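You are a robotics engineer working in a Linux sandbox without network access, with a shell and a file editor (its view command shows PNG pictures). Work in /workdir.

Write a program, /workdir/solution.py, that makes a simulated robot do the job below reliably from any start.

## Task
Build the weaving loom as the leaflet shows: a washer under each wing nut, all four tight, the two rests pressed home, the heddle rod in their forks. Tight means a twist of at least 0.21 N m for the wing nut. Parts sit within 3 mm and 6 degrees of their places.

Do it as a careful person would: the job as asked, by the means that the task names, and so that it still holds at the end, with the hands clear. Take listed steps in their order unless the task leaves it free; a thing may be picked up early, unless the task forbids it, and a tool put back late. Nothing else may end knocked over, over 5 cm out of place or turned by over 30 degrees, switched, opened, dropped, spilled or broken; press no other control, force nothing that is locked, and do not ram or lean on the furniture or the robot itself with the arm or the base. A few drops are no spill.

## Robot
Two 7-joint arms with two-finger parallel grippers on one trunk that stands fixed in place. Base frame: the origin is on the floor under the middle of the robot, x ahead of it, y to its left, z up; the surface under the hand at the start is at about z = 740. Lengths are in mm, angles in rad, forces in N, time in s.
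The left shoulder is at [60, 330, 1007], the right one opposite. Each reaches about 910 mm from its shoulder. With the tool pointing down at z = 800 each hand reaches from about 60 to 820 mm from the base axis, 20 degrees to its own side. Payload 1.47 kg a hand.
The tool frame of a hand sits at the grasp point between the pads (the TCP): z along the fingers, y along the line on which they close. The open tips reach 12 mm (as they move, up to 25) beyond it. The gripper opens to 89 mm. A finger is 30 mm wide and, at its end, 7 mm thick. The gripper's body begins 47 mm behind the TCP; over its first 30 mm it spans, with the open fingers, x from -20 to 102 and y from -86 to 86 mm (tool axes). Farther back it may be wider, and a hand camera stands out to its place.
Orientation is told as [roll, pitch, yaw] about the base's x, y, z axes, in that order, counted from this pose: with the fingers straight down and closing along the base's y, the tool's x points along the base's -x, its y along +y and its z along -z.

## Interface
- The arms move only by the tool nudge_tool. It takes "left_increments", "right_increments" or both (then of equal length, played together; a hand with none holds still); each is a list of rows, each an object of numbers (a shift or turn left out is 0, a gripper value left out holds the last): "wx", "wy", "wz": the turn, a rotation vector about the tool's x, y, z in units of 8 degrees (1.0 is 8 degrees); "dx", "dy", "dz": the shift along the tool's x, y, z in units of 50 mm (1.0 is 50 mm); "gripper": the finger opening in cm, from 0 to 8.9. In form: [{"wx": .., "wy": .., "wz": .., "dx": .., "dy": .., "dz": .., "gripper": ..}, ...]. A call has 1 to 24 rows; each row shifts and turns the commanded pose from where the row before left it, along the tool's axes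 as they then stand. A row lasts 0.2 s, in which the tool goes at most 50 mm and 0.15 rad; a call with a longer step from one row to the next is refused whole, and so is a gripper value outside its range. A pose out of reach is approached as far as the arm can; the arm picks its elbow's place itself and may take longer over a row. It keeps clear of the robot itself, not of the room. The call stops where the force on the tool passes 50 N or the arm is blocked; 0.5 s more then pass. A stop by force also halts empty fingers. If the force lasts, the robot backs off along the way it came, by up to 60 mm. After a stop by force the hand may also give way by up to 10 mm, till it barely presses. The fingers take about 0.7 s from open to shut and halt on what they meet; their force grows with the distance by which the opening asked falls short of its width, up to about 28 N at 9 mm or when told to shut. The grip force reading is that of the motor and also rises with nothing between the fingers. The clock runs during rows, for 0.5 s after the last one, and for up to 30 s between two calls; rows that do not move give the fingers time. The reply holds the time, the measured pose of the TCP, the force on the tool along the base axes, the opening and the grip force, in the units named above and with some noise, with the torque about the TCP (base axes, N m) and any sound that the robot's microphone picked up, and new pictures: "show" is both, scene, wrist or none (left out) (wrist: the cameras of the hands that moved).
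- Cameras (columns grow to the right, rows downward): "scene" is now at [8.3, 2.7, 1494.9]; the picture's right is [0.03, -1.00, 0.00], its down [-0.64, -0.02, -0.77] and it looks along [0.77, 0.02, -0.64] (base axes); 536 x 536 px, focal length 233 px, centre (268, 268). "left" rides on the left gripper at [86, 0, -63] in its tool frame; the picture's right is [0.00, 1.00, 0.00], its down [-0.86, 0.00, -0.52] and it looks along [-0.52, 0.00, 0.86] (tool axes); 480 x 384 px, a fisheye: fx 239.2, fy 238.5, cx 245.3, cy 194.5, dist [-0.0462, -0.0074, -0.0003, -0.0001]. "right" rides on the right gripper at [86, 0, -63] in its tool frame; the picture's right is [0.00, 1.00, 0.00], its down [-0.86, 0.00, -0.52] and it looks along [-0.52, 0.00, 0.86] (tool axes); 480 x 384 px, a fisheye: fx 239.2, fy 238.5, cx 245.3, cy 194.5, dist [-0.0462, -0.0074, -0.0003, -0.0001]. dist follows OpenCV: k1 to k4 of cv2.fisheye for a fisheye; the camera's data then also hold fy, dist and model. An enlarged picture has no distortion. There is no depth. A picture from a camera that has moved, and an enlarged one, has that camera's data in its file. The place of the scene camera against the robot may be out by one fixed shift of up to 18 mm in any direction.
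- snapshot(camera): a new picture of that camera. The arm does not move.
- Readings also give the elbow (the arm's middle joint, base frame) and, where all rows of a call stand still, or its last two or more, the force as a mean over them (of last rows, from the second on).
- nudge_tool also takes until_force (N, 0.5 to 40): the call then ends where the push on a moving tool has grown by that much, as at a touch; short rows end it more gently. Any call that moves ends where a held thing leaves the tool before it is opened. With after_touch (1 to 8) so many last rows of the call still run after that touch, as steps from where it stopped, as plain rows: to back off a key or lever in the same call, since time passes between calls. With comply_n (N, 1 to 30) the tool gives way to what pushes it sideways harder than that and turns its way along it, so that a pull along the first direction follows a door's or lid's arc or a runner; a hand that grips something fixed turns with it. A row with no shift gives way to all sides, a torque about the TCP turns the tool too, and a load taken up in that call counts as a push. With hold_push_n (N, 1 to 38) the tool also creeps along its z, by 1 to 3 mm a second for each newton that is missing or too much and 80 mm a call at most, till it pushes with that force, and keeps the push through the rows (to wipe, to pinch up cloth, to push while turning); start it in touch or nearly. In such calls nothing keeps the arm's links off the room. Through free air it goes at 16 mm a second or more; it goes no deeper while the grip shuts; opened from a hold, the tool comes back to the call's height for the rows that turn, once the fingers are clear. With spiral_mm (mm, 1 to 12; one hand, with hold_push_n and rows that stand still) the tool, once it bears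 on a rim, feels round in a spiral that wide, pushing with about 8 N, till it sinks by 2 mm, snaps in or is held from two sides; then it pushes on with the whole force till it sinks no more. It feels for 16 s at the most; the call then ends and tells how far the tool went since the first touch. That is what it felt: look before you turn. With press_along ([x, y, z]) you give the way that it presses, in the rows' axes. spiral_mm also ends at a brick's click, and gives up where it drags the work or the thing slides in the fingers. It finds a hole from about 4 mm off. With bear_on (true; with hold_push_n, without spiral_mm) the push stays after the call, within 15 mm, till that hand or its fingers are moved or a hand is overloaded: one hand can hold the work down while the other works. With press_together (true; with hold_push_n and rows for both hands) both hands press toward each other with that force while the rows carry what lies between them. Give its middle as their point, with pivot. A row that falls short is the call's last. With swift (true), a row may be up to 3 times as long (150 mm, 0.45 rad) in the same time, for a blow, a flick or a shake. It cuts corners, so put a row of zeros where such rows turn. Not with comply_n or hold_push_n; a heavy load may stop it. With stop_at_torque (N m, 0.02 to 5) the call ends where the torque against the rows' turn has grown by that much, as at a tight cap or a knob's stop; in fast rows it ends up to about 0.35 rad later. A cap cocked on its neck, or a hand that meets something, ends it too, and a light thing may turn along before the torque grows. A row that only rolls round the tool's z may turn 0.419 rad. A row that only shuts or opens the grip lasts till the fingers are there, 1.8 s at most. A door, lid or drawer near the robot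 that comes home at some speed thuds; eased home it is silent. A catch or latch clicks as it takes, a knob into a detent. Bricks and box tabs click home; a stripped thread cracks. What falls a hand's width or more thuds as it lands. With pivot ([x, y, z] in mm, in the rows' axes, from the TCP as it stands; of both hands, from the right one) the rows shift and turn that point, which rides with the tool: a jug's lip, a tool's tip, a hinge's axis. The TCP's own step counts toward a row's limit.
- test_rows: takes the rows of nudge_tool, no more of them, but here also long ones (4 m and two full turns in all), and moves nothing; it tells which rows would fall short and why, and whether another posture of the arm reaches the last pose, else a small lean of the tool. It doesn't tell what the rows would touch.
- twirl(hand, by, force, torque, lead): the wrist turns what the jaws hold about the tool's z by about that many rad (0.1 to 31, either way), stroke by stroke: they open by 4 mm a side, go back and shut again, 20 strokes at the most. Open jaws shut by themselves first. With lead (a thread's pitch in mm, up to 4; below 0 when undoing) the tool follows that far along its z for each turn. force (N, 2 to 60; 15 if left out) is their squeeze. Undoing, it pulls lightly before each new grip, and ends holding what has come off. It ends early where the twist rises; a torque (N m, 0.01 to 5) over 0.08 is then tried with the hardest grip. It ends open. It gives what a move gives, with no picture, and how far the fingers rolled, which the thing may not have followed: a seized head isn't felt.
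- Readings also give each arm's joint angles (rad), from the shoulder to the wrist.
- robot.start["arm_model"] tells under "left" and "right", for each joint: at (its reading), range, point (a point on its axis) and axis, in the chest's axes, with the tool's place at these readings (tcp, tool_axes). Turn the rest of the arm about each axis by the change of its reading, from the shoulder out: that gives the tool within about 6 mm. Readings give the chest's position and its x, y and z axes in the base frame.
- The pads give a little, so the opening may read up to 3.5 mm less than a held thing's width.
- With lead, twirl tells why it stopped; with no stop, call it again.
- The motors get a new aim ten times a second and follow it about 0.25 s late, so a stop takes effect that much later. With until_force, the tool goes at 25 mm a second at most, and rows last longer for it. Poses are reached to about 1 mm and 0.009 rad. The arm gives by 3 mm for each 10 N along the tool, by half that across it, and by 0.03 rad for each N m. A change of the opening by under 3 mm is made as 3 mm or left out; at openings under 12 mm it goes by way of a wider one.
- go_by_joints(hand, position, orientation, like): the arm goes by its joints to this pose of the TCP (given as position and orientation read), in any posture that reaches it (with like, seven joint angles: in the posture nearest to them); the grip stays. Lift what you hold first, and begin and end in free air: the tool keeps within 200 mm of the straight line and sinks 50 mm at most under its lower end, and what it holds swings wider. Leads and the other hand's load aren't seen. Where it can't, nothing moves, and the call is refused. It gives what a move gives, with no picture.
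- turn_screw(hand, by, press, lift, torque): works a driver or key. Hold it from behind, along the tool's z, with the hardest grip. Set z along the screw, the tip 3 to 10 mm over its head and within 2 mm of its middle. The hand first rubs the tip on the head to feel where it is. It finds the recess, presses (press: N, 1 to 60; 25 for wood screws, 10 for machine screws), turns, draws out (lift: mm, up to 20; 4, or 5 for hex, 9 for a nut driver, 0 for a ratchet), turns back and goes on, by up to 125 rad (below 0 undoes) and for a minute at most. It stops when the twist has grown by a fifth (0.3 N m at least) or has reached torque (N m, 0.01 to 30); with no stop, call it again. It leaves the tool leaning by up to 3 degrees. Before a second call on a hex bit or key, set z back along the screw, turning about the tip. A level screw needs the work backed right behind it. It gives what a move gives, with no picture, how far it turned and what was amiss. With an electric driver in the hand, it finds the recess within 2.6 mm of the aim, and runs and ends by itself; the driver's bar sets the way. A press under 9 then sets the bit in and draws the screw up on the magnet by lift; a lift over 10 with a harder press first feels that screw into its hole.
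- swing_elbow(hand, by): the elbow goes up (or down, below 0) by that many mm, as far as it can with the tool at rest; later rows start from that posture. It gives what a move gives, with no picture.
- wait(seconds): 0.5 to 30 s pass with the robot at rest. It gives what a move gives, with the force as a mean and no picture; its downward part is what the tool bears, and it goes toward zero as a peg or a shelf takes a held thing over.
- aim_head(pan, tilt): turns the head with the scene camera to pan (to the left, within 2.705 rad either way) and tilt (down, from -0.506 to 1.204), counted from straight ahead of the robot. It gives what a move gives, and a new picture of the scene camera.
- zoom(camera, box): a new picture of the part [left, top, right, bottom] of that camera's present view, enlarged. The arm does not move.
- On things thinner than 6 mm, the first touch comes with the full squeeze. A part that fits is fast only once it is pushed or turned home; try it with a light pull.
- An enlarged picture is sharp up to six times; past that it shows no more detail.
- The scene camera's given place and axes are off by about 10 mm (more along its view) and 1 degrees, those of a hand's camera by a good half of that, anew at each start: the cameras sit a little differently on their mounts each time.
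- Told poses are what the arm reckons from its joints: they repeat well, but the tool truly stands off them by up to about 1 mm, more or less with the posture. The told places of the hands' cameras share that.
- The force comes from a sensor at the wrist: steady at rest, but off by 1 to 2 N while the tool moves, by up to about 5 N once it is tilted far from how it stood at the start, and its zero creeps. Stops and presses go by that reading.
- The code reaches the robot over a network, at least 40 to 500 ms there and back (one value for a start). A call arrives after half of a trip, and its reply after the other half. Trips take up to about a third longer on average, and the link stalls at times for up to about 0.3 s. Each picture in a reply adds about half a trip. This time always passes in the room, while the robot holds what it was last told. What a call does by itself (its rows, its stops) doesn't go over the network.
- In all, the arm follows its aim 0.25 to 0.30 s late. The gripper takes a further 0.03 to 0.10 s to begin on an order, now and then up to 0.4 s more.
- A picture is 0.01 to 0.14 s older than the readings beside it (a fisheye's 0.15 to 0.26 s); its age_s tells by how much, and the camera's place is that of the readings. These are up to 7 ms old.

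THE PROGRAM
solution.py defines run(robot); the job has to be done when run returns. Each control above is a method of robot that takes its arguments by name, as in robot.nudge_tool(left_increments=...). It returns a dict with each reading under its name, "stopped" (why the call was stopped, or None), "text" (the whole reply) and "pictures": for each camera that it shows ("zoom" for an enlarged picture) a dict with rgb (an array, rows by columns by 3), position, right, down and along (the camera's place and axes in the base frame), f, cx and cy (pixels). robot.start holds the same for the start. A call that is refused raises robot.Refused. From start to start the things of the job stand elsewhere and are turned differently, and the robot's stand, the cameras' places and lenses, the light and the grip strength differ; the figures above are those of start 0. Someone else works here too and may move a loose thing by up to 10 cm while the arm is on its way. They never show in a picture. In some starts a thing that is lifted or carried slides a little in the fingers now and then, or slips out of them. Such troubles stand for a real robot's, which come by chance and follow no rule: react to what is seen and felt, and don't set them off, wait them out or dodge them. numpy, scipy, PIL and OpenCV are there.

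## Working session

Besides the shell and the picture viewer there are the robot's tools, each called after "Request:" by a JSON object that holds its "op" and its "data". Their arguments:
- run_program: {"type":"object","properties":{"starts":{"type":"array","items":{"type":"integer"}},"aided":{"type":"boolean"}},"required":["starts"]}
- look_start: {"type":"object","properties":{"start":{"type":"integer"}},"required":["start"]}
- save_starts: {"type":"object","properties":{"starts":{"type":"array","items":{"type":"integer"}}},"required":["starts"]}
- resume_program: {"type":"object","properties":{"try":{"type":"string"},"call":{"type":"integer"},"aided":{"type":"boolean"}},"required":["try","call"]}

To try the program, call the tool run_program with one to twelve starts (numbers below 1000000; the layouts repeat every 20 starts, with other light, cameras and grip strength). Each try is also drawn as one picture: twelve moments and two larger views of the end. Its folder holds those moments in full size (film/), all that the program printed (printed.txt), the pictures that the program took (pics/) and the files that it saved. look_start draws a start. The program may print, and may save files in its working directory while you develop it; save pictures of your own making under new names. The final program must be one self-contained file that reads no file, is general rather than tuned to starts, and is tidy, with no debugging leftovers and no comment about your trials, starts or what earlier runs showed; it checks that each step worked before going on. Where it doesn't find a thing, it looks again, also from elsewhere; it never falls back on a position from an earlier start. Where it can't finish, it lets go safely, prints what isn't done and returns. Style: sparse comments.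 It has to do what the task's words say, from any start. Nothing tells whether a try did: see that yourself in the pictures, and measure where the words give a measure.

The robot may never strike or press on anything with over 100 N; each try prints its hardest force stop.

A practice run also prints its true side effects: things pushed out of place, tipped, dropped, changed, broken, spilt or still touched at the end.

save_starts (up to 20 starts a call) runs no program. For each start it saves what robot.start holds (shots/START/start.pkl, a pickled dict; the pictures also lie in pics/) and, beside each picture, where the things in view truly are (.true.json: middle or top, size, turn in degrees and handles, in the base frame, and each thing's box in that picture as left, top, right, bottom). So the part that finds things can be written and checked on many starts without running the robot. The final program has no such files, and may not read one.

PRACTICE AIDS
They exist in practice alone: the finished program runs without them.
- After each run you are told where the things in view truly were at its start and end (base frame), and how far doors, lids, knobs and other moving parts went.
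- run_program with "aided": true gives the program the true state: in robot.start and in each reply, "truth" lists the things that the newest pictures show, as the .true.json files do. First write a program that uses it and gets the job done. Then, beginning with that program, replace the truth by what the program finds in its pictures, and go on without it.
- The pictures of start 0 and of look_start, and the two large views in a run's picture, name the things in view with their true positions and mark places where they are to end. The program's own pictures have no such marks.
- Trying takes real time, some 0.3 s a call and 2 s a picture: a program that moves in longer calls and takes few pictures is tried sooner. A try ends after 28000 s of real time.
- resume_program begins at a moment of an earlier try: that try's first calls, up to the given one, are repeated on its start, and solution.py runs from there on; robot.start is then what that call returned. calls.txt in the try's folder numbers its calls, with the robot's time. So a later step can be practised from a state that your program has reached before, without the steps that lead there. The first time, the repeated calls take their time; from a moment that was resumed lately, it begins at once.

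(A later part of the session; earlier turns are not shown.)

```bash
cd /workdir; ./build.sh geom.py parts.py see.py bench.py hand.py plan.py work.py job.py; cat prog_w.py; echo ------; cat prog_x.py; echo ------; cat prog_y.py; echo -----; cat dev.py; ls runs | tail -40
```

```text
def main(robot):
    j = D.job = Loom(robot)
    k = max(START, 0) % 12 if START >= 0 else D.n
    j.begin()
    p = j.planner.free_places(1)[0]
    if k % 2:
        spots = [apply(j.bench.board, [x, y, 0]) for x in (-130, -100) for y in (-100, -50, 0, 50, 100, 150)]
        p = max(spots, key=lambda p: min(t.gap(p)[0] for t in j.bench.things))
    carry = j.fetch(washer, any_way(p + 5.6 * UP)); hand, thing = carry.hand, carry.thing
    tool = carry.goal @ inv(hand.grasp)
    j.go(hand, hand.above(tool, 35)); j.lower(hand, tool, 1.0); j.let_go(hand, 32, 42)
    thing.T = frame(p=p)
    variants = list(product((2, 8, 20, 35), (17.4, 14, 9), (0, 0.6)))
    out = []
    def find():
        for attempt in range(3):
            try: return j.inspect(hand, thing)
            except Lost:
                v = hand.look(thing.middle, 60); j.bench.things.remove(thing)
                f = j.bench.search([v], washer, 1, thing.middle[:2] - 50, (100, 100)); j.bench.things = [t for t in j.bench.things if t not in f] + [thing]
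                if f: thing.T = f[0].T
        raise Lost('gone')
    def low(pitch, w):
        R = pointing(0, pitch); V = finger_parts(w)[0] @ R.T; c = V[V[:, 2] < V[:, 2].min() + 0.3].mean(0)
        return frame(R, thing.T[:3, 3] * [1, 1, 0] + p[2] * UP - [c[0], 0, V[:, 2].min()])
    for n in range(6):
        P, target, pitch = variants[(k * 6 + n * 1 + (k // 4) * 7) % 24]
        j.go(hand, hand.above(low(pitch, 24), 42), opening=30); find(); tool = low(pitch, 24)
        j.line_up(hand, tool, 10, openings={0: 24}); h = j.lower(hand, tool, 2.5, 2)
        hand.follow([hand.aim] * 5, hold_push_n=P)
        hand.follow([hand.aim] * 5, openings={0: target}, hold_push_n=P); hand.aim = hand.pose
        w0, z, g = hand.opening, hand.pose[2, 3] - tool[2, 3], hand.reading('grip_force')
        j.rise(hand, 30); hand.look(apply(hand.pose, [0, 0, 22]), 30)
        thing2 = Thing(washer, thing.T + (hand.pose - tool) * np.array([0, 0, 0, 1]))
        met = j.bench.fit([hand.look(thing2.points, 9)], thing2, [2, 2, 1, 5, 5, 5], 2, [thing])[1]
        still = j.bench.fit([hand.look(thing.points, 9)], thing, [2, 2, 0.3, 0, 0, 0], 2)[1]
        out.append(f'P{P} t{target} p{pitch}: w {w0}->{hand.opening} g{g} z{z:.1f} held {met:.1f} still {still:.1f}'); say('RESULT', out[-1], f'v{D.views-3}')
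        j.lower(hand, tool, -1.0); j.let_go(hand, 30, 42)
    j.go(hand, hand.above(low(0, 8), 42), opening=30); find(); tool = lifted(low(0, 8), 1.6); a = thing.T[:3, 3].copy()
    j.line_up(hand, tool, 10, openings={0: 6}); j.lower(hand, tool, 2.5, 2); hand.follow([hand.aim] * 3, hold_push_n=3 + k % 4 * 2)
    hand.move(shifted(hand.aim, -30 * X), step=3, hold_push_n=3 + k % 4 * 2); hand.aim = hand.pose; j.rise(hand, 42); hand.grip(30)
    thing.T = shifted(thing.T, -30 * X); find(); say('RESULT slide', 3 + k % 4 * 2, thing.T[:3, 3] - a)
------

def main(robot):
    j = D.job = Loom(robot)
    k = max(START, 0) % 12 if START >= 0 else D.n
    corner = (0, 2, 1, 3)[k % 4] + 1
    full = j.undone
    def undone():
        for item in full():
            w = item[0]
            if ('washer' in w or 'wing nut' in w) and (int(w[-1]) != corner or now() > 700): continue
            if w == 'check the frame' and len(j.built()) == 8: continue
            yield item
    j.undone = undone
    plain = j.tighten
    def tighten(hand):
        say('TIGHTEN mode', k); truth(hand, 'nut|rail', 300)
        if k >= 8:
            r = plain(hand); rep(hand, 'after'); hand.follow([hand.aim] * 3); rep(hand, 'still')
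        else:
            push, target = ((20, 0.35), (20, 0.5), (20, 0.7), (20, 1.0), (4, 0.35), (10, 0.4), (30, 0.6), (20, 0.4))[k]
            hand.follow([hand.aim] * 4, hold_push_n=push); zero = hand.reading('ft_torque')[2]; y0 = yaw_of(hand.pose); out = []; r = False
            for i in range(30):
                if hand.winding < -2.85: break
                hand.follow(hand.rolled(0.045), pause=2, hold_push_n=push)
                m = hand.reading('ft_torque')[2] - zero; out.append(f'{wrap(yaw_of(hand.pose) - y0):.3f}:{m:.2f}')
                if abs(m) > target: r = True; break
            say('CURVE', push, *out); hand.aim = hand.pose
        hand.look(hand.pose[:3, 3], 60); truth(hand, 'nut|rail', 300)
        return r or now() > 650
    j.tighten = tighten
    for name in ('put_rest', 'press_rest'):
        def loud(*a, f=getattr(j, name)):
            D.verbose = True
            try: return f(*a)
            finally: D.verbose = False
        setattr(j, name, loud)
    D.limit = 1000
    j.build()
    j.free_hands()
    for h in j.busy: j.park(h)
    sys.stdout.write('left: ' + ', '.join(w for w, *_ in j.undone())[:200])
------
CASES = {266: ('right', [[0.287, 0.659, -0.017, 1.385, -0.19, 1.506, -0.42], [0.424, 0.748, 0.044, 1.245, 0.212, 0.958, -0.585], [0.56, 0.88, 0.109, 1.157, 0.622, 0.317, -0.771], [0.798, 1.184, 0.313, 0.949, 1.472, -0.976, -1.224]]), 269: ('right', [[-0.013, 0.807, -0.239, 1.218, 0.526, 1.11, 1.586], [0.181, 0.704, -0.085, 1.488, 0.817, 0.499, 0.841], [0.37, 0.772, 0.032, 1.482, 1.041, -0.011, 0.194], [0.854, 1.071, -0.004, 1.249, 1.341, -0.862, -0.843]]), 274: ('right', [[-0.163, 0.381, -0.339, 1.879, 0.538, 1.213, 0.725], [-0.022, 0.342, -0.184, 1.84, -0.086, 1.199, 1.085], [0.113, 0.371, -0.026, 1.856, -0.703, 1.061, 1.453], [0.393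, 0.529, 0.262, 1.887, -2.024, 0.728, 2.33]]), 277: ('right', [[0.005, 0.694, -0.005, 1.305, -0.226, 1.379, -1.065], [0.144, 0.617, 0.207, 1.502, 0.285, 0.647, -1.223], [0.295, 0.735, 0.398, 1.443, 0.763, -0.02, -1.375], [0.758, 1.23, 0.454, 0.809, 1.521, -1.046, -1.397]]), 263: ('left', [[0.682, 1.28, 0.697, 0.615, 1.667, -0.784, -2.032], [0.234, 0.866, 0.507, 1.284, 0.336, -0.318, -2.119], [-0.214, 0.451, 0.318, 1.953, -0.995, 0.147, -2.205]])}
def main(robot):
    j = Loom(robot); name, qs = CASES[START]; h = next(x for x in j.hands if x.name == name); o = next(x for x in j.hands if x is not h)
    w = lambda *a: sys.stdout.write(' '.join(map(str, a)) + chr(10))
    j.park(o)
    def go(q):
        T = h.aim = h.arm.forward(np.array(q))[0]
        try:
            h.call('go_by_joints', hand=h.name, position=T[:3, 3].tolist(), like=list(q), orientation=Rot.from_matrix(T[:3, :3] @ DOWN).as_euler('xyz').tolist()); h.aim = h.pose
            w('ok', h.joints.round(2), np.abs(h.joints - q).max().round(2)); return True
        except Refusal as e:
            w('REFUSED', np.round(q, 2), e); return False
    def test(T):
        d = inv(h.pose) @ T
        row = dict(zip(('dx', 'dy', 'dz', 'wx', 'wy', 'wz'), map(float, np.r_[d[:3, 3] / 50, Rot.from_matrix(d[:3, :3]).as_rotvec() / np.radians(8)])))
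        w('TEST', robot.test_rows(**{name + '_increments': [row]})['text'][:420])
    h.swing(np.array(qs[0]), 900); h.grip(40)
    for q in qs[1:]:
        if not go(q):
            a = h.joints; T = h.arm.forward(np.array(q))[0]; test(T)
            for s in (0.25, 0.5, 0.75, 0.9, 1.0):
                if not go(a + s * (np.array(q) - a)): test(T); break
            w('MOVE', h.move(T), h.joints.round(2), (h.pose - T)[:3, 3].round())
-----
import pickle, os, time, traceback, functools, sys, io
np.set_printoptions(precision=2, suppress=True, linewidth=200)
_LOG = open('dev.log', 'w')
_PKL = open('log.pkl', 'wb')
class D: real = 15500; limit = 3900; verbose = False; met = fitmet = best = 0; truth = []; job = None; calls = 0; views = 0; depth = 0; t0 = time.time()
def now(): return D.job.state['time_s'] if D.job else 0
def say(*a):
    print(f'{now():6.1f} #{D.calls}' + ' ' * D.depth, *a, file=_LOG, flush=True)
import re as _re
START = int(_re.search(r'start(\d+)', os.getcwd()).group(1)) if _re.search(r'start(\d+)', os.getcwd()) else -1
def six(T):
    return np.r_[T[:3,3], Rot.from_matrix(T[:3,:3]).as_rotvec()*100]
def pose_text(T):
    return f'{T[:3,3].round(1)} yaw {np.degrees(np.arctan2(T[1,0],T[0,0])):.1f} tilt {np.degrees(np.arccos(np.clip(T[2,2],-1,1))):.1f}'
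def brief(a):
    if isinstance(a, Thing): return f'<{a.kind.name} {pose_text(a.T)}>'
    if isinstance(a, (Hand, Kind)): return a.name
    if isinstance(a, Carry):
        e = a.goal @ inv(a.grasp); lean = lambda T: np.degrees(np.arcsin(T[2,0])).round()
        return f'<{a.thing.middle.round()} {a.hand.name} c{a.cost:.1f} w{a.grip.width:.0f}+{a.opening-a.grip.width:.0f} p{lean(a.tool):.0f}/r{np.degrees(np.arcsin(a.tool[2,1])):.0f}->p{lean(e):.0f} {a.goal[:3,3].round()}>'
    if isinstance(a, np.ndarray): return str(a[:3,3].round(1)) if a.shape == (4,4) else str(a.round(2).tolist()) if a.size < 10 else '..'
    if isinstance(a, tuple): return '(' + ' '.join(map(brief, a)) + ')'
    if isinstance(a, (list, View, dict)): return '..'
    if isinstance(a, float): return f'{a:.2f}'
    return str(a) if not hasattr(a, '__dict__') else ''
def rep(h, tag=''):
    say(tag, h.pose[:3,3], 'aim', (h.aim-h.pose)[:3,3].round(1), 'w', h.opening, 'F', h.reading('wrist_force'), 'M', h.reading('ft_torque')[2], 'J7', h.joints[6])
def trace(cls, name, after=None, quiet=False):
    f = getattr(cls, name)
    @functools.wraps(f)
    def g(self, *a, **k):
        if not quiet: say(name, *map(brief, a)); D.depth += 1
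        t = time.process_time()
        try: r = f(self, *a, **k)
        finally: D.depth -= not quiet
        if after: after(self, r, *a, **k)
        elif quiet: say(name, *map(brief, a), '->', brief(r), f'{time.process_time()-t:.1f}s')
        return r
    setattr(cls, name, g)
def world():
    return [(t.kind.name, t.T.copy(), t.built and (t.slot, t.offset, t.fast)) for t in D.job.bench.things] if D.job and D.job.bench else []
def _zoomed(h, v, *a):
    v.id = D.views; D.views += 1
    pickle.dump(dict(tag='view', id=v.id, hand=h.name, jpg=cv2.imencode('.png', v.rgb)[1], T=v.T, told=v.told, f=v.f, c=v.c, k=v.k, cast=v.cast, tool=v.tool, opening=h.opening, time=now(), world=world()), _PKL); _PKL.flush()
def keep_world(tag):
    pickle.dump(dict(tag='world', why=tag, id=D.views, world=world(), fix={h.name:(h.fix,h.cast,h.mount) for h in D.job.hands}), _PKL); _PKL.flush()
trace(Hand, 'zoom', _zoomed, True)
def _called(h, r, control, **k):
    extra = [l for l in h.state['text'].split('\n') if not _re.match(r'(time_s|left_|right_|chest|head pan|\w+ joints allow|stopped in)', l) and l.strip() and not _re.search(r'stops so far|^hardest', l)]
    if r or extra: say('  !', control, r, '|', ' '.join(extra)[:260], 'q', h.joints.round(1).tolist() if 'lean' in str(r) or 'block' in str(r) else '')
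    if 'hold_push_n' in k and (r or 'stop_at_torque' not in k) or D.verbose: rep(h, '   ' + ' '.join(f'{a}={b}' for a, b in k.items() if 'incr' not in a))
trace(Hand, 'call', _called, True)
trace(Loom, 'caught', lambda s, r, h: say('caught', r, h.felt, h.in_air), True)
trace(Loom, 'grip_anew', lambda s, r, h, p: say('regrip', r, (h.pose[:3,3]-p).round(1), h.opening) if r or D.verbose or np.abs(h.pose[:3,3]-p).max() > 1.2 else None, True)
_wring0 = Hand.wring
def _wring(h, push, rolls):
    notes, p = [], h.pose
    def told():
        for r in rolls:
            notes.append(f'{h.borne.round(2).tolist()} +{r:.2f}'); yield r
        notes.append(str(h.borne.round(2).tolist()))
    try: return _wring0(h, push, told())
    finally: say('wring', h.name[0], p[:3,3].round(), *notes, 'end', h.borne[:3].round(1), (h.pose-p)[:3,3].round(1))
Hand.wring = _wring
_locate0 = Loom.locate
def _locate(s, views):
    before = s.layout()
    try: _locate0(s, views)
    finally: say('locate', f'v{D.views-len(views)}', ((s.layout() - before) * [1, 1, 57.3, 1]).round(1))
Loom.locate = _locate
for n in ('slide_rail','loosen_nuts','survey','study','clasp','put','put_aside','put_back','push','make_room','edge_out'):
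    if hasattr(Loom, n): trace(Loom, n)
trace(Planner, 'first_carry', None, True)
trace(Loom, 'audit', lambda s, r: say('audit', [brief(t) for t in r], 'built', len(s.built()), (apply(inv(s.site), s.stud_tops()) - CORNERS)[2:, :2].round(1).tolist() if s.mounted(rail, 0) and s.mounted(rail, 1) else ''), True)
trace(Loom, 'lower', lambda s, r, h, g, *a, **k: say('lower', f'{r:.2f}', 'miss', (h.pose-g)[:2,3], 'F', h.reading('wrist_force'), 'w', h.opening), True)
trace(Hand, 'grip', lambda h, r, o: say('grip', round(o,1), h.opening) if h.opening > o + 1.5 or o < 9 and h.opening < 5 else None, True)
def _fit(b, r, views, thing, *a, **k): D.met = r[1]; D.best = max(D.best, r[1])
trace(Bench, 'fit', _fit, True)
def _best(b, r, *a, **k): D.met = r[1]
trace(Bench, 'best_pose', _best, True); trace(Bench, 'held_pose', _best, True)
def wrap_measure(name):
    f = getattr(Loom, name)
    def g(self, hand, *a):
        thing = a[0] if a else hand.load
        before = thing.T.copy() if a else hand.grasp.copy(); v = D.views
        try: return f(self, hand, *a)
        finally:
            new = thing.T if a else hand.grasp
            say(name, f'v{v}', hand.name[0], brief(thing) if a else f'w {hand.opening} ' + pose_text(new), 'd', six(inv(before) @ new).round(1), f'met {D.met:.2f}'); keep_world(name)
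    setattr(Loom, name, g)
wrap_measure('inspect'); wrap_measure('regard')
def _studied(s, r, thing):
    keep_world('study'); say('  ', f'v{D.views-2}', f'met {D.met:.2f}', *[brief(t) for t in s.bench.all(thing.kind) if np.linalg.norm(t.middle - thing.middle) < 2 * thing.kind.radius])
trace(Loom, 'study', _studied, True)
def _refit(self, views, point, *a):
    before = self.site
    try: return _refit0(self, views, point, *a)
    finally: say('refit', f'v{D.views-len(views)}', (apply(self.site @ inv(before), point) - point).round(1), f'{np.degrees(yaw_of(self.site @ inv(before))):.1f} met {D.fitmet:.2f}'); keep_world('refit')
_refit0 = Loom.refit; Loom.refit = _refit
def print(*a, **k):
    if a and isinstance(a[0], Exception) and not isinstance(a[0], Trouble): say('BUG', traceback.format_exc())
    say('PRINT', *a, [h.opening for h in D.job.hands]) if 'file' not in k else __builtins__['print'](*a, **k) if isinstance(__builtins__, dict) else __builtins__.print(*a, **k)
def _stock(s, r, views):
    keep_world('stock'); say('stock', 'board', six(s.bench.board), *[six(h.fix) for h in s.hands])
    for t in s.bench.things[1:]:
        if t.kind is not washer or len(s.bench.all(washer)) < 4: say('   ', brief(t), t.built)
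trace(Loom, 'take_stock', _stock, True)
def _gauged(s, r, views, kind, slot):
    if r is None and not s.mounted(kind, slot) and D.best < 0.35: return
    say('gauge', f'v{views[0].id}', kind.name, slot, f'met {D.best:.2f}', None if r is None else (r - s.place(kind, slot))[:3, 3].round(1)); keep_world('gauge')
_gauge0 = Loom.gauge
def _gauge(s, *a):
    D.best = 0; r = _gauge0(s, *a); _gauged(s, r, *a); return r
Loom.gauge = _gauge
def _step(name):
    f = getattr(Loom, name)
    def g(s, *a):
        if D.depth_step == 0: say('STEP', name, *map(brief, a), f'r{time.time()-D.t0:.0f}')
        D.depth_step += 1
        try: r = f(s, *a)
        finally: D.depth_step -= 1
        if D.depth_step == 0:
            save(D.calls)
            if name in ('start_nut', 'screw_on', 'press_rest', 'put_rest', 'put_rod') and D.truth: truth(s.busy[0], 'nut|rail|beam|rest|rod', 300)
        return r
    setattr(Loom, name, g)
D.depth_step = 0
for n in ('begin','lay_rail','check','square','lay_beam','put_washer','start_nut','screw_on','put_rest','press_rest','put_rod'): _step(n)
_fitf = fit
def fit(*a, **k):
    r = _fitf(*a, **k); D.fitmet = r[1]; return r
class Counting:
    def __init__(self, robot): self.__dict__['robot'] = robot
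    def __getattr__(self, n):
        a = getattr(self.robot, n)
        if n in ('start', 'Refused'): return a
        def g(**k):
            D.calls += 1
            if now() > D.limit or time.time() - D.t0 > D.real: raise RuntimeError('dev time limit')
            r = a(**k)
            if r.get('truth'): D.truth = r['truth']
            return r
        return g
def truth(h, word, within=150):
    ts = D.truth if isinstance(D.truth, list) else D.truth.get('things', [])
    say('   TRUTH', *[f"{t['name'].split()[-1]} {t['centre']} y{t['yaw']} t{t['tilt']};" for t in ts if _re.search(word, t['name']) and np.linalg.norm(h.pose[:2, 3] - t['centre'][:2]) < (25 if 'nut' in t['name'] else within)])
def save(tag):
    j = D.job; path = os.path.abspath(f'state_{tag}.pkl')
    pickle.dump(dict(calls=D.calls, things=[(t.kind.name, t.T, t.built, t.studied, t.slot, t.offset, t.fast) for t in j.bench.things], snug=[t.snug for t in j.bench.things],
        hands=[dict(mount=h.mount, fix=h.fix, cast=h.cast, aim=h.aim, grasp=h.grasp, load=j.bench.things.index(h.load) if h.load else None, lens=h.lens.__dict__) for h in j.hands],
        busy=[h.name for h in j.busy], state={k: v for k, v in j.state.items() if k != 'pictures'}, extra={k: v for k, v in j.__dict__.items() if k not in ('robot','state','hands','busy','bench','planner','carry') and not callable(v)}), open(path, 'wb'))
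def restore(robot, path):
    d = pickle.load(open(path, 'rb')); j = Loom.__new__(Loom); j.__dict__.update(d['extra']); j.robot = robot; j.carry = None
    j.state = d['state']; j.state.update({k: v for k, v in robot.start.items() if k != 'pictures'})
    kinds = {k.name: k for k in (rail, beam, rod, washer, nut, rest, holders)}
    j.bench = Bench.__new__(Bench); j.bench.things = []
    for k, T, b, s, slot, offset, fast in d['things']:
        t = Thing(kinds[k], T, b); t.offset, t.fast = offset, fast; t.studied = s; t.slot = slot; j.bench.things.append(t)
    for t, s in zip(j.bench.things, d.get('snug', ())): t.snug = s
    j.bench.holders = j.bench.things[0]; j.hands = []
    for name, hd in zip(('left', 'right'), d['hands']):
        h = Hand.__new__(Hand); h.robot, h.state, h.name, h.side = robot, j.state, name, 1 if name == 'left' else -1
        h.arm = Arm(j.state['arm_model'][name], j.state['chest position']); h.__dict__.update(hd); h.rested = False; h.in_air, h.snaps = h.felt, 0; h.lens = View.__new__(View); h.lens.__dict__.update(hd['lens'])
        h.load = None if hd['load'] is None else j.bench.things[hd['load']]; j.hands.append(h)
    j.busy = [h for h in j.hands if h.name in d['busy']]; j.planner = Planner(j.bench, j.hands); D.calls = d['calls']; D.job = j
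    return j
_run0 = run
_init0 = Loom.__init__
def _init(s, robot): _init0(s, robot); D.job = s
Loom.__init__ = _init
def run(robot):
    try: main(Counting(robot))
    except Exception: say(traceback.format_exc()); sys.stdout.write('CRASH ' + traceback.format_exc().strip().split(chr(10))[-1][:150])
    say('END real', round(time.time() - D.t0), 'cpu', round(time.process_time()))
026_start223
026_start224
026_start226
026_start227
026_start228
026_start231
026_start232
026_start235
026_start237
026_start238
027_start228
028_start240
028_start242
028_start243
028_start244
028_start247
028_start248
028_start251
028_start253
028_start256
028_start257
028_start910
028_start915
029_start261
029_start263
029_start264
029_start266
029_start267
029_start268
029_start269
029_start271
029_start274
029_start277
029_start278
029_start935
030_start263
030_start266
030_start269
030_start274
030_start277
```

```bash
cd /workdir; cat dry.py; cat devview.py; cat ev; cat t_show.py; cat t_way.py
```

```text
import os,sys,pickle,json,time
os.makedirs('tmp/dry',exist_ok=True); src=open('solution.py').read(); root=os.getcwd(); os.chdir('tmp/dry'); exec(compile(src,root+'/solution.py','exec')); os.chdir(root)
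def truths(n):
    out=[]
    for m in [n%20]+[k for k in (20,21,40,1007) if k%20==n%20]:
      for cam in ('scene','right','left'):
        for a in json.load(open(f'shots/{m}/pics/000_{cam}.true.json'))['things']:
            if not any(b['name']==a['name'] and np.linalg.norm(np.subtract(a['centre'],b['centre']))<6 for b in out): out.append(a)
    return out
def true_world(n):
    tr=truths(n); r=[a for a in tr if a['name']=='heddle rod'][0]
    b=Bench.__new__(Bench); b.holders=Thing(holders,frame(p=[r['centre'][0]+10,r['centre'][1]+187,749.]),True); b.things=[b.holders]
    for a in tr:
        k={'loom rail':rail,'warp beam':beam,'heddle rod':rod,'wing nut':nut,'heddle rest':rest}.get(a['name'])
        if k:
            R=rz(np.radians(a['yaw']+180))@turn([-np.radians(a['tilt']),0,0]); R=np.eye(3) if k is rod else R; t=Thing(k,frame(R,a['centre']-R@k.middle))
            h=b.height_over_support(t,())
            if abs(h)<1.5: t.T=lifted(t.T,-h)
            b.things.append(t)
    b.things+=[Thing(washer,b.board@frame(p=[x,STRIP_Y,8])) for x in (-120,-60,0,60)]
    if n<10 and os.path.exists(f'runs/016_start12{n}/state_studied.pkl'):
        b.things=[t for t in b.things if t.kind is not nut]+[Thing(nut,T) for k,T,*_ in pickle.load(open(f'runs/016_start12{n}/state_studied.pkl','rb'))['things'] if k=='wing nut']
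    for x in (-150,105,50):
        if len(b.all(nut))<4: b.things.append(Thing(nut,Planner(b,[]).laid(nut,LYING[nut],apply(b.board,[x,-300,0]))))
    return b
class Fake:
    class Refused(Exception): pass
    def __init__(s,n):
        s.start=pickle.load(open(f'shots/{n}/start.pkl','rb')); s.st=dict(s.start); s.t=0; s.strokes=0; s.twist=0; s.worst=99
        s.arm={h:Arm(s.start['arm_model'][h],s.start['chest position']) for h in ('left','right')}
        s.q={h:np.array(s.st[h+'_joint angles']) for h in s.arm}; s.aim={h:s.arm[h].forward(s.q[h])[0] for h in s.arm}
        for h in s.arm: s.tell(h)
        s.start=dict(s.st)
    def tell(s,h,stopped=None,text=''):
        T=s.arm[h].forward(s.q[h])[0]
        s.st.update({h+'_position':T[:3,3],h+'_orientation':Rot.from_matrix(T[:3,:3]@DOWN).as_euler('xyz'),h+'_joint angles':s.q[h],h+'_ft_torque':[0,0,s.twist],'time_s':s.t,'stopped':stopped,'text':text})
        return dict(s.st)
    def check(s,h):
        if D.job and D.job.bench:
            c,r=s.arm[h].balls(s.q[h]); low=c[:,2]-r<SWING_Z
            if low.any():
                g=min([(t.gap(c[low])-r[low]).min() for t in D.job.bench.things if t is not D.job.hands[h=='right'].load]+[(c[:,2]-r-D.job.bench.ground(c)).min()])
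                if g<3: say('ARM NEAR',round(g))
    def nudge_tool(s,**k):
        h='left' if 'left_increments' in k else 'right'; rows=k[h+'_increments']; text=''; stopped=None; s.t+=0.8
        assert 1<=len(rows)<=24
        for r in rows:
            d=np.array([r.get(a,0) for a in ('dx','dy','dz')])*50; w=np.array([r.get(a,0) for a in ('wx','wy','wz')])*np.radians(8); s.t+=0.2
            if np.linalg.norm(d)>50 or np.linalg.norm(w)>(0.419 if not d.any() and not w[:2].any() else 0.15): raise s.Refused(f'long row {r}')
            s.aim[h]=s.aim[h]@frame(turn(w),d); q=s.arm[h].solve(s.aim[h],s.q[h])
            if q is None: text='out of reach '+str(s.q[h].round(1)); s.aim[h]=s.arm[h].forward(s.q[h])[0]; break
            s.q[h]=q
            if getattr(D,'bearing',0): s.twist+=0.5*w[2]
            if 'gripper' in r:
                o=r['gripper']*10; s.twist=0; s.t+=0.6
                if getattr(D,'width',0) and o<D.width: o=D.width
                s.st[h+'_gripper_width']=o
        s.check(h)
        if k.get('hold_push_n')==20: text='heard: snap'
        if 'stop_at_torque' in k and abs(w[2])<0.15: stopped='torque'
        return s.tell(h,stopped,text)
    def go_by_joints(s,hand,position,orientation,like):
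        a,b=s.q[hand],np.array(like); p=np.array([s.arm[hand].forward(q)[0][:3,3] for q in np.linspace(a,b,30)])
        t=np.clip((p-p[0])@(p[-1]-p[0])/max((p[-1]-p[0])@(p[-1]-p[0]),1e-6),0,1); dev=np.linalg.norm(p-p[0]-t[:,None]*(p[-1]-p[0]),axis=1).max()
        if dev>190 or min(p[0,2],p[-1,2])-p[:,2].min()>45: say('REFUSED',dev); raise s.Refused('far')
        for q in np.linspace(a,b,8): s.q[hand]=q; s.check(hand)
        s.aim[hand]=s.arm[hand].forward(b)[0]; s.t+=1.5+np.abs(a-b).max()*1.2; D.jumps=getattr(D,'jumps',0)+1; return s.tell(hand)
def blank(h,*a):
    v=copy(h.lens); v.tool=h.pose; v.T=h.pose@h.mount; return v
Hand.zoom=blank
Bench.fit=lambda s,views,thing,*a,**k:(thing.T,1.0)
def bp(s,views,kind,middle,skip=(),guesses=(),held=False,**k):
    guess=guesses[0]
    t=Thing(kind,guess)
    if kind is nut and not held and guess[2,2]>0.68: t.T=D.job.planner.laid(nut,rz(yaw_of(guess)),t.middle)
    return t,1.0
Bench.best_pose=bp
Bench.search=lambda s,views,kind,n,*a:(s.things.extend(D.group),D.group)[1]
_st=Loom.study
def study(s,thing):
    D.group=[t for t in s.bench.all(thing.kind,built=False) if not t.studied and np.linalg.norm(t.middle-thing.middle)<2*thing.kind.radius]; _st(s,thing)
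Loom.study=study
def fit(place,spread,*a,**k): place(np.zeros(len(spread))); return np.zeros(len(spread))+1e-9,1.0
def agreement(*a): return 1.0
Bench.held_pose=lambda s,views,thing,p:(thing.T,1.0)
def gauge(s,views,kind,slot):
    t=s.mounted(kind,slot); return t and t.T
Loom.gauge=gauge
_ga=Loom.grip_anew
def grip_anew(s,*a):
    D.width=2.5
    try: return _ga(s,*a)
    finally: D.width=0
Loom.grip_anew=grip_anew
_be=Hand.wring
def wring(s,*a):
    D.bearing=1; s.in_air[2]=-a[0]
    try: return _be(s,*a)
    finally: D.bearing=0; s.in_air[2]=0
Hand.wring=wring
_cl=Loom.clasp
def clasp(s,c):
    D.width=c.grip.width
    try: return _cl(s,c)
    finally: D.width=0
Loom.clasp=clasp
Loom.survey=lambda s:None
_pf=Loom.push
def push(s,t,*a):
    T=t.T; _pf(s,t,*a); say('pushed',brief(t),(t.T-T)[:2,3].round())
    if t.kind in LYING: t.T=s.planner.laid(t.kind,rz(yaw_of(t.T))@LYING[t.kind],t.middle)
Loom.push=push
_sv=save
def save(k):
    os.chdir('tmp/dry'); _sv(0); os.chdir(root)
def refine(v,s,T,*a,**k): return T,1.0
def prepare(s): s.bench=true_world(D.n); s.planner=Planner(s.bench,s.hands); s.busy=list(s.hands); [setattr(h,'aim',h.pose) for h in s.hands]
Loom.prepare=prepare
if __name__=='__main__':
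  for n in eval(sys.argv[1]):
    D.n=n; D.jumps=0; _LOG=open(f'tmp/dry/{n}.log','w'); t=time.process_time(); f=Fake(n)
    try: main(f)
    except Exception: sys.stdout.write(traceback.format_exc()[-900:])
    L=open(f'tmp/dry/{n}.log').read()
    sys.stdout.write(f"\n{n}: t {f.t:.0f} cpu {time.process_time()-t:.0f} jumps {D.jumps} "+' '.join(f'{w}:{L.count(w)}' for w in ('clasp','pushed','put_aside','PRINT','REFUSED','ARM NEAR','out of reach') if L.count(w)))
from devfit import *
from plan import *
import sys
KINDS={k.name:k for k in (rail,beam,rod,washer,nut,rest,holders)}
def getview(d):
    d=dict(d); d['rgb']=cv2.imdecode(d['jpg'],1); return unkeep(d)
def views_of(run):
    L=load(run); return {d['id']:d for d in L if d['tag']=='view'},[d for d in L if d['tag']=='world']
def bench_of(world):
    b=Bench.__new__(Bench); b.things=[Thing(KINDS[k],T,bu) for k,T,bu in world]; b.holders=b.things[0]; return b
def show(run,ids,name='tmp/v.png',nc=3,size=420,overlay=True):
    V,W=views_of(run); ims=[]
    for i in ids:
        v=getview(V[i]); after=[w for w in W if w['id']>i]; world=after[0]['world'] if after else V[i]['world']
        b=bench_of(world)
        im=v.rgb.copy()
        if overlay:
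            for t in b.things:
                if v.inside(v.project(t.points)).any() and apply(inv(v.T),t.points)[:,2].min()>5:
                    for q,o in zip(*edge_points(v.behind([u for u in b.things if u is not t and u.gap(t.middle)[0]<200]),t.kind.shape,t.T,7)[3:6:2]):
                        cv2.circle(im,tuple(int(a) for a in q.round()),1,(255,0,0) if o else (0,255,0),-1)
        im=cv2.resize(im,(size,size*im.shape[0]//im.shape[1]),interpolation=cv2.INTER_AREA); cv2.putText(im,str(i),(4,18),0,0.6,(255,255,0),2); ims.append(im)
    tile(ims,nc,name)
if __name__=='__main__':
    show('runs/'+sys.argv[1],eval(sys.argv[2]),nc=int(sys.argv[3]) if len(sys.argv)>3 else 3,size=int(sys.argv[4]) if len(sys.argv)>4 else 420,overlay=len(sys.argv)<6)
#!/bin/bash
./lf $1 $2 $3 ${4:-150} | grep -v 'gauge.*met\|stopped in row\|P=4\| grip \|^[0-9]* *v[0-9]* met\|refit\| wring\|survey' | sed -E 's/wing nut/nut/g; s/ miss .*//; s/ d \[.*\] met/ met/'
from devview import *
ims=[]
for a in sys.argv[2:]:
    run,ids=a.split(':'); ids=eval('['+ids+']'); show('runs/'+run,ids,'tmp/w.png',nc=len(ids),size=320)
    im=cv2.imread('tmp/w.png')[...,::-1]; ims+=[im[:,320*k:320*k+320] for k in range(len(ids))]
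tile(ims,int(sys.argv[1]),'tmp/v.png')
import sys
exec(open('dry.py').read().split("if __name__=='__main__':")[0])
np.set_printoptions(precision=2, suppress=True, linewidth=200)
def load(run):
    f=open(run+'/log.pkl','rb'); out=[]
    while True:
        try: d=pickle.load(f)
        except Exception: return out
        if d['tag']=='view': out.append(d)
K={k.name:k for k in (rail,beam,rod,washer,nut,rest,holders)}
o=lambda *a: sys.stdout.write(' '.join(map(str,a))+'\n')
cases=[]
for s,vid in [(266,244),(269,181),(274,232),(277,None),(263,None)]:
    log=open(f'runs/029_start{s}/dev.log').read().split('\n')
    if vid is None:
        k=next(i for i,l in enumerate(log) if ('found no way' in l if s!=271 else 'p-26/r0->p64 [718' in l and 'clasp' in l))
        line=[l for l in (log[:k] if s!=271 else log[k:k+6]) if 'regard v' in l][-1 if s!=271 else 0]
        vid=int(line.split('regard v')[1].split()[0])
    vs=load(f'runs/029_start{s}'); d=[v for v in vs if v['id']==vid][0]; nxt=[v for v in vs if v['id']==vid+1][0]
    rb=Fake(s%20); j=Loom(rb); h=[h for h in j.hands if h.name==d['hand']][0]
    things=[Thing(K[k],T,bool(bu)) for k,T,bu in d['world']]
    held=min([t for t in things if t.kind is rest],key=lambda t:np.linalg.norm(t.middle-d['tool'][:3,3]))
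    h.load,h.grasp=held,inv(d['tool'])@held.T
    far=max([t for t in things if t.kind is rail],key=lambda t:t.middle[0])
    place=far.T@frame(p=RAIL_H*UP)
    wall=things[0].T[0,3]+183
    opts=[(P@inv(h.grasp)) for P in (place,place@HALF)]
    goal=[h.above(T,55) for T in opts if h.arm.slack(T)>7 and h.arm.posture(T) is not None]
    a=h.arm.solve(d['tool'],h.arm.posture(d['tool']))
    for g in goal:
        like=h.arm.posture(g)
        if like is None: like=h.arm.posture(g,-40); o('relaxed')
        start,end=(h.above(T,max(SWING_Z-apply(T,h.outline())[:,2].min(),0)) for T in (d['tool'],g))
        a=h.arm.solve(start,a); like=h.arm.solve(end,like)
        r=h.route(a,like,wall)
        o(s,h.name,'z',g[:3,2],'ease',h.arm.ease(like).round())
        for q in [a]+r:
            T,P,_=h.arm.forward(q); o('   ',q,T[:3,3].round(),'elb',P[3].round(),'wr',P[5].round())
        cases.append((s,h.name,[q.tolist() for q in [a]+r]))
o(h.arm.range.T)
pickle.dump(cases,open('tmp/cases.pkl','wb'))
```

```bash
cd /workdir; grep -h 'RESULT slide' runs/*/dev.log | head -20; ls -d runs/* | sed 's/_start.*//' | uniq -c | tail -12; f=$(grep -l 'RESULT slide' runs/*/dev.log | head -2); for g in $f; do echo $g; tail -12 $g | cut -c1-200; done; cat t_tab.py | head -40
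```

```text
 233.0 #189 RESULT slide 5 [-22.44   0.23   0.14]
 258.1 #179 RESULT slide 7 [-24.37  -0.47  -0.12]
 290.3 #188 RESULT slide 9 [-26.6   -0.33   0.33]
    thing.T = shifted(thing.T, -30 * X); find(); say('RESULT slide', 3 + k % 4 * 2, thing.T[:3, 3] - a)
 234.2 #189 RESULT slide 9 [-28.11   0.35  -0.04]
 233.4 #194 RESULT slide 5 [-27.59  -0.04  -0.11]
 282.5 #190 RESULT slide 7 [-24.4    0.06   0.07]
 277.7 #193 RESULT slide 9 [-29.64  -0.48  -0.09]
      1 runs/019
      1 runs/020
     12 runs/021
      1 runs/022
     12 runs/023
     12 runs/024
     12 runs/025
     12 runs/026
      1 runs/027
     12 runs/028
     12 runs/029
      5 runs/030
runs/025_start201/dev.log
 207.3 #165    hold_push_n=2 [504.2 314.6 778.7] aim [ 0.1 -0.5 -0.4] w 17.6 F [-0.1  0.6  0.8] M -0.04 J7 -0.178
 209.1 #169 RESULT P2 t17.4 p0.6: w 17.6->17.6 g0.3 z1.4 held 0.7 still 0.1 v53
 211.8 #170 lower 1.28 miss [ 0.42 -0.08] F [-0.5 -0.2  1.8] w 17.6
 219.1 #176 inspect v56 l <washer [507.6 314.5 749.2] yaw -0.1 tilt 0.0> d [ 0.9  0.3  0.5 -0.   0.  -0. ] met 0.84
 226.2 #182   ! nudge_tool stopped in row 7 (left hand): the force on the tool changed by as much as was asked; the commanded pose now lies on the row's line, as far along as the tool got |  q 
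 226.2 #182 lower 0.02 miss [-0.09  0.36] F [0.  0.  0.1] w 3.5
 227.4 #183    hold_push_n=5 [508.4 314.9 775.6] aim [-0.9  0.   0.2] w 3.5 F [-2.2  0.2  6.6] M 0.0 J7 -0.007
 230.0 #184    hold_push_n=5 [478.8 314.8 775.8] aim [-1.3  0.1  0. ] w 4.0 F [0.9 0.  4.3] M 0.0 J7 0.003
 233.0 #187 inspect v57 l <washer [477.6 314.5 749.2] yaw -0.1 tilt 0.0> d [0. 0. 0. 0. 0. 0.] met 0.08
 233.0 #189 inspect v59 l <washer [485.2 314.8 749.3] yaw -0.1 tilt 0.0> d [ 0.3  0.   0.3 -0.   0.  -0. ] met 0.83
 233.0 #189 RESULT slide 5 [-22.44   0.23   0.14]
 233.0 #189 END real 1009 cpu 19
runs/025_start202/dev.log
 226.4 #158    hold_push_n=8 [408.2  20.6 768.9] aim [0. 0. 0.] w 23.6 F [-3.6  1.1  7.9] M -0.01 J7 2.241
 233.0 #159    hold_push_n=8 [410.   20.9 768.8] aim [-1.8 -0.3  0.1] w 17.1 F [-1.2  0.   8.2] M 0.01 J7 2.257
 234.9 #163 RESULT P8 t17.4 p0.6: w 17.1->17.7 g0.0 z-8.5 held 0.3 still 0.7 v53
 238.1 #164 lower 1.38 miss [ 0.19 -0.38] F [ 0.6  0.4 -0.2] w 17.7
 246.5 #170 inspect v56 l <washer [405.5  22.  739.9] yaw 0.2 tilt 0.0> d [ 0.2 -0.3  0.5  0.   0.  -0. ] met 0.67
 250.7 #172 lower -1.88 miss [-0.    0.28] F [ 0.5  0.2 -0.1] w 5.3
 252.0 #173    hold_push_n=7 [405.7  22.  766.3] aim [0. 0. 0.] w 4.0 F [-0.6  0.7  2.2] M 0.0 J7 0.778
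 254.8 #174    hold_push_n=7 [377.8  21.3 766.2] aim [-2.1  0.7  0.1] w 4.3 F [0.4 1.  7.9] M -0.01 J7 0.827
 258.1 #177 inspect v57 l <washer [375.5  22.  739.9] yaw 0.2 tilt 0.0> d [0. 0. 0. 0. 0. 0.] met 0.07
 258.1 #179 inspect v59 l <washer [381.1  21.6 739.8] yaw 0.2 tilt 0.0> d [-0.1 -0.  -0.2  0.   0.  -0. ] met 0.71
 258.1 #179 RESULT slide 7 [-24.37  -0.47  -0.12]
 258.1 #179 END real 666 cpu 21
from devview import *
for s in (261,263,266,268,274,278):
    V,W=views_of(f'runs/029_start{s}'); w=[x for x in W if x['why']=='stock'][0]; B=w['world'][0][1]; out=[]
    for i in range(6,28):
        v=getview(V[i]); fix=w['fix'][V[i]['hand']][0]; v.T=v.told@fix
        for y in range(-500,501,100):
            P=apply(B,np.c_[np.arange(-500,-400,0.5),np.full(200,y),np.full(200,-9)]); uv=v.project(P)
            if v.inside(uv).all() and not covered(v,[(Shape(finger_parts(89)+[box(*b) for b in hand_boxes(89)[[0,2,7,10]]]),V[i]['tool'])],uv,5).any():
                g=sample(v.smooth,uv).mean(-1); k=np.argmax(g[4:]-g[:-4]); out.append((y,-500+(k+2)*0.5))
    print(s,B[:2,3].round(),sorted(out))
```

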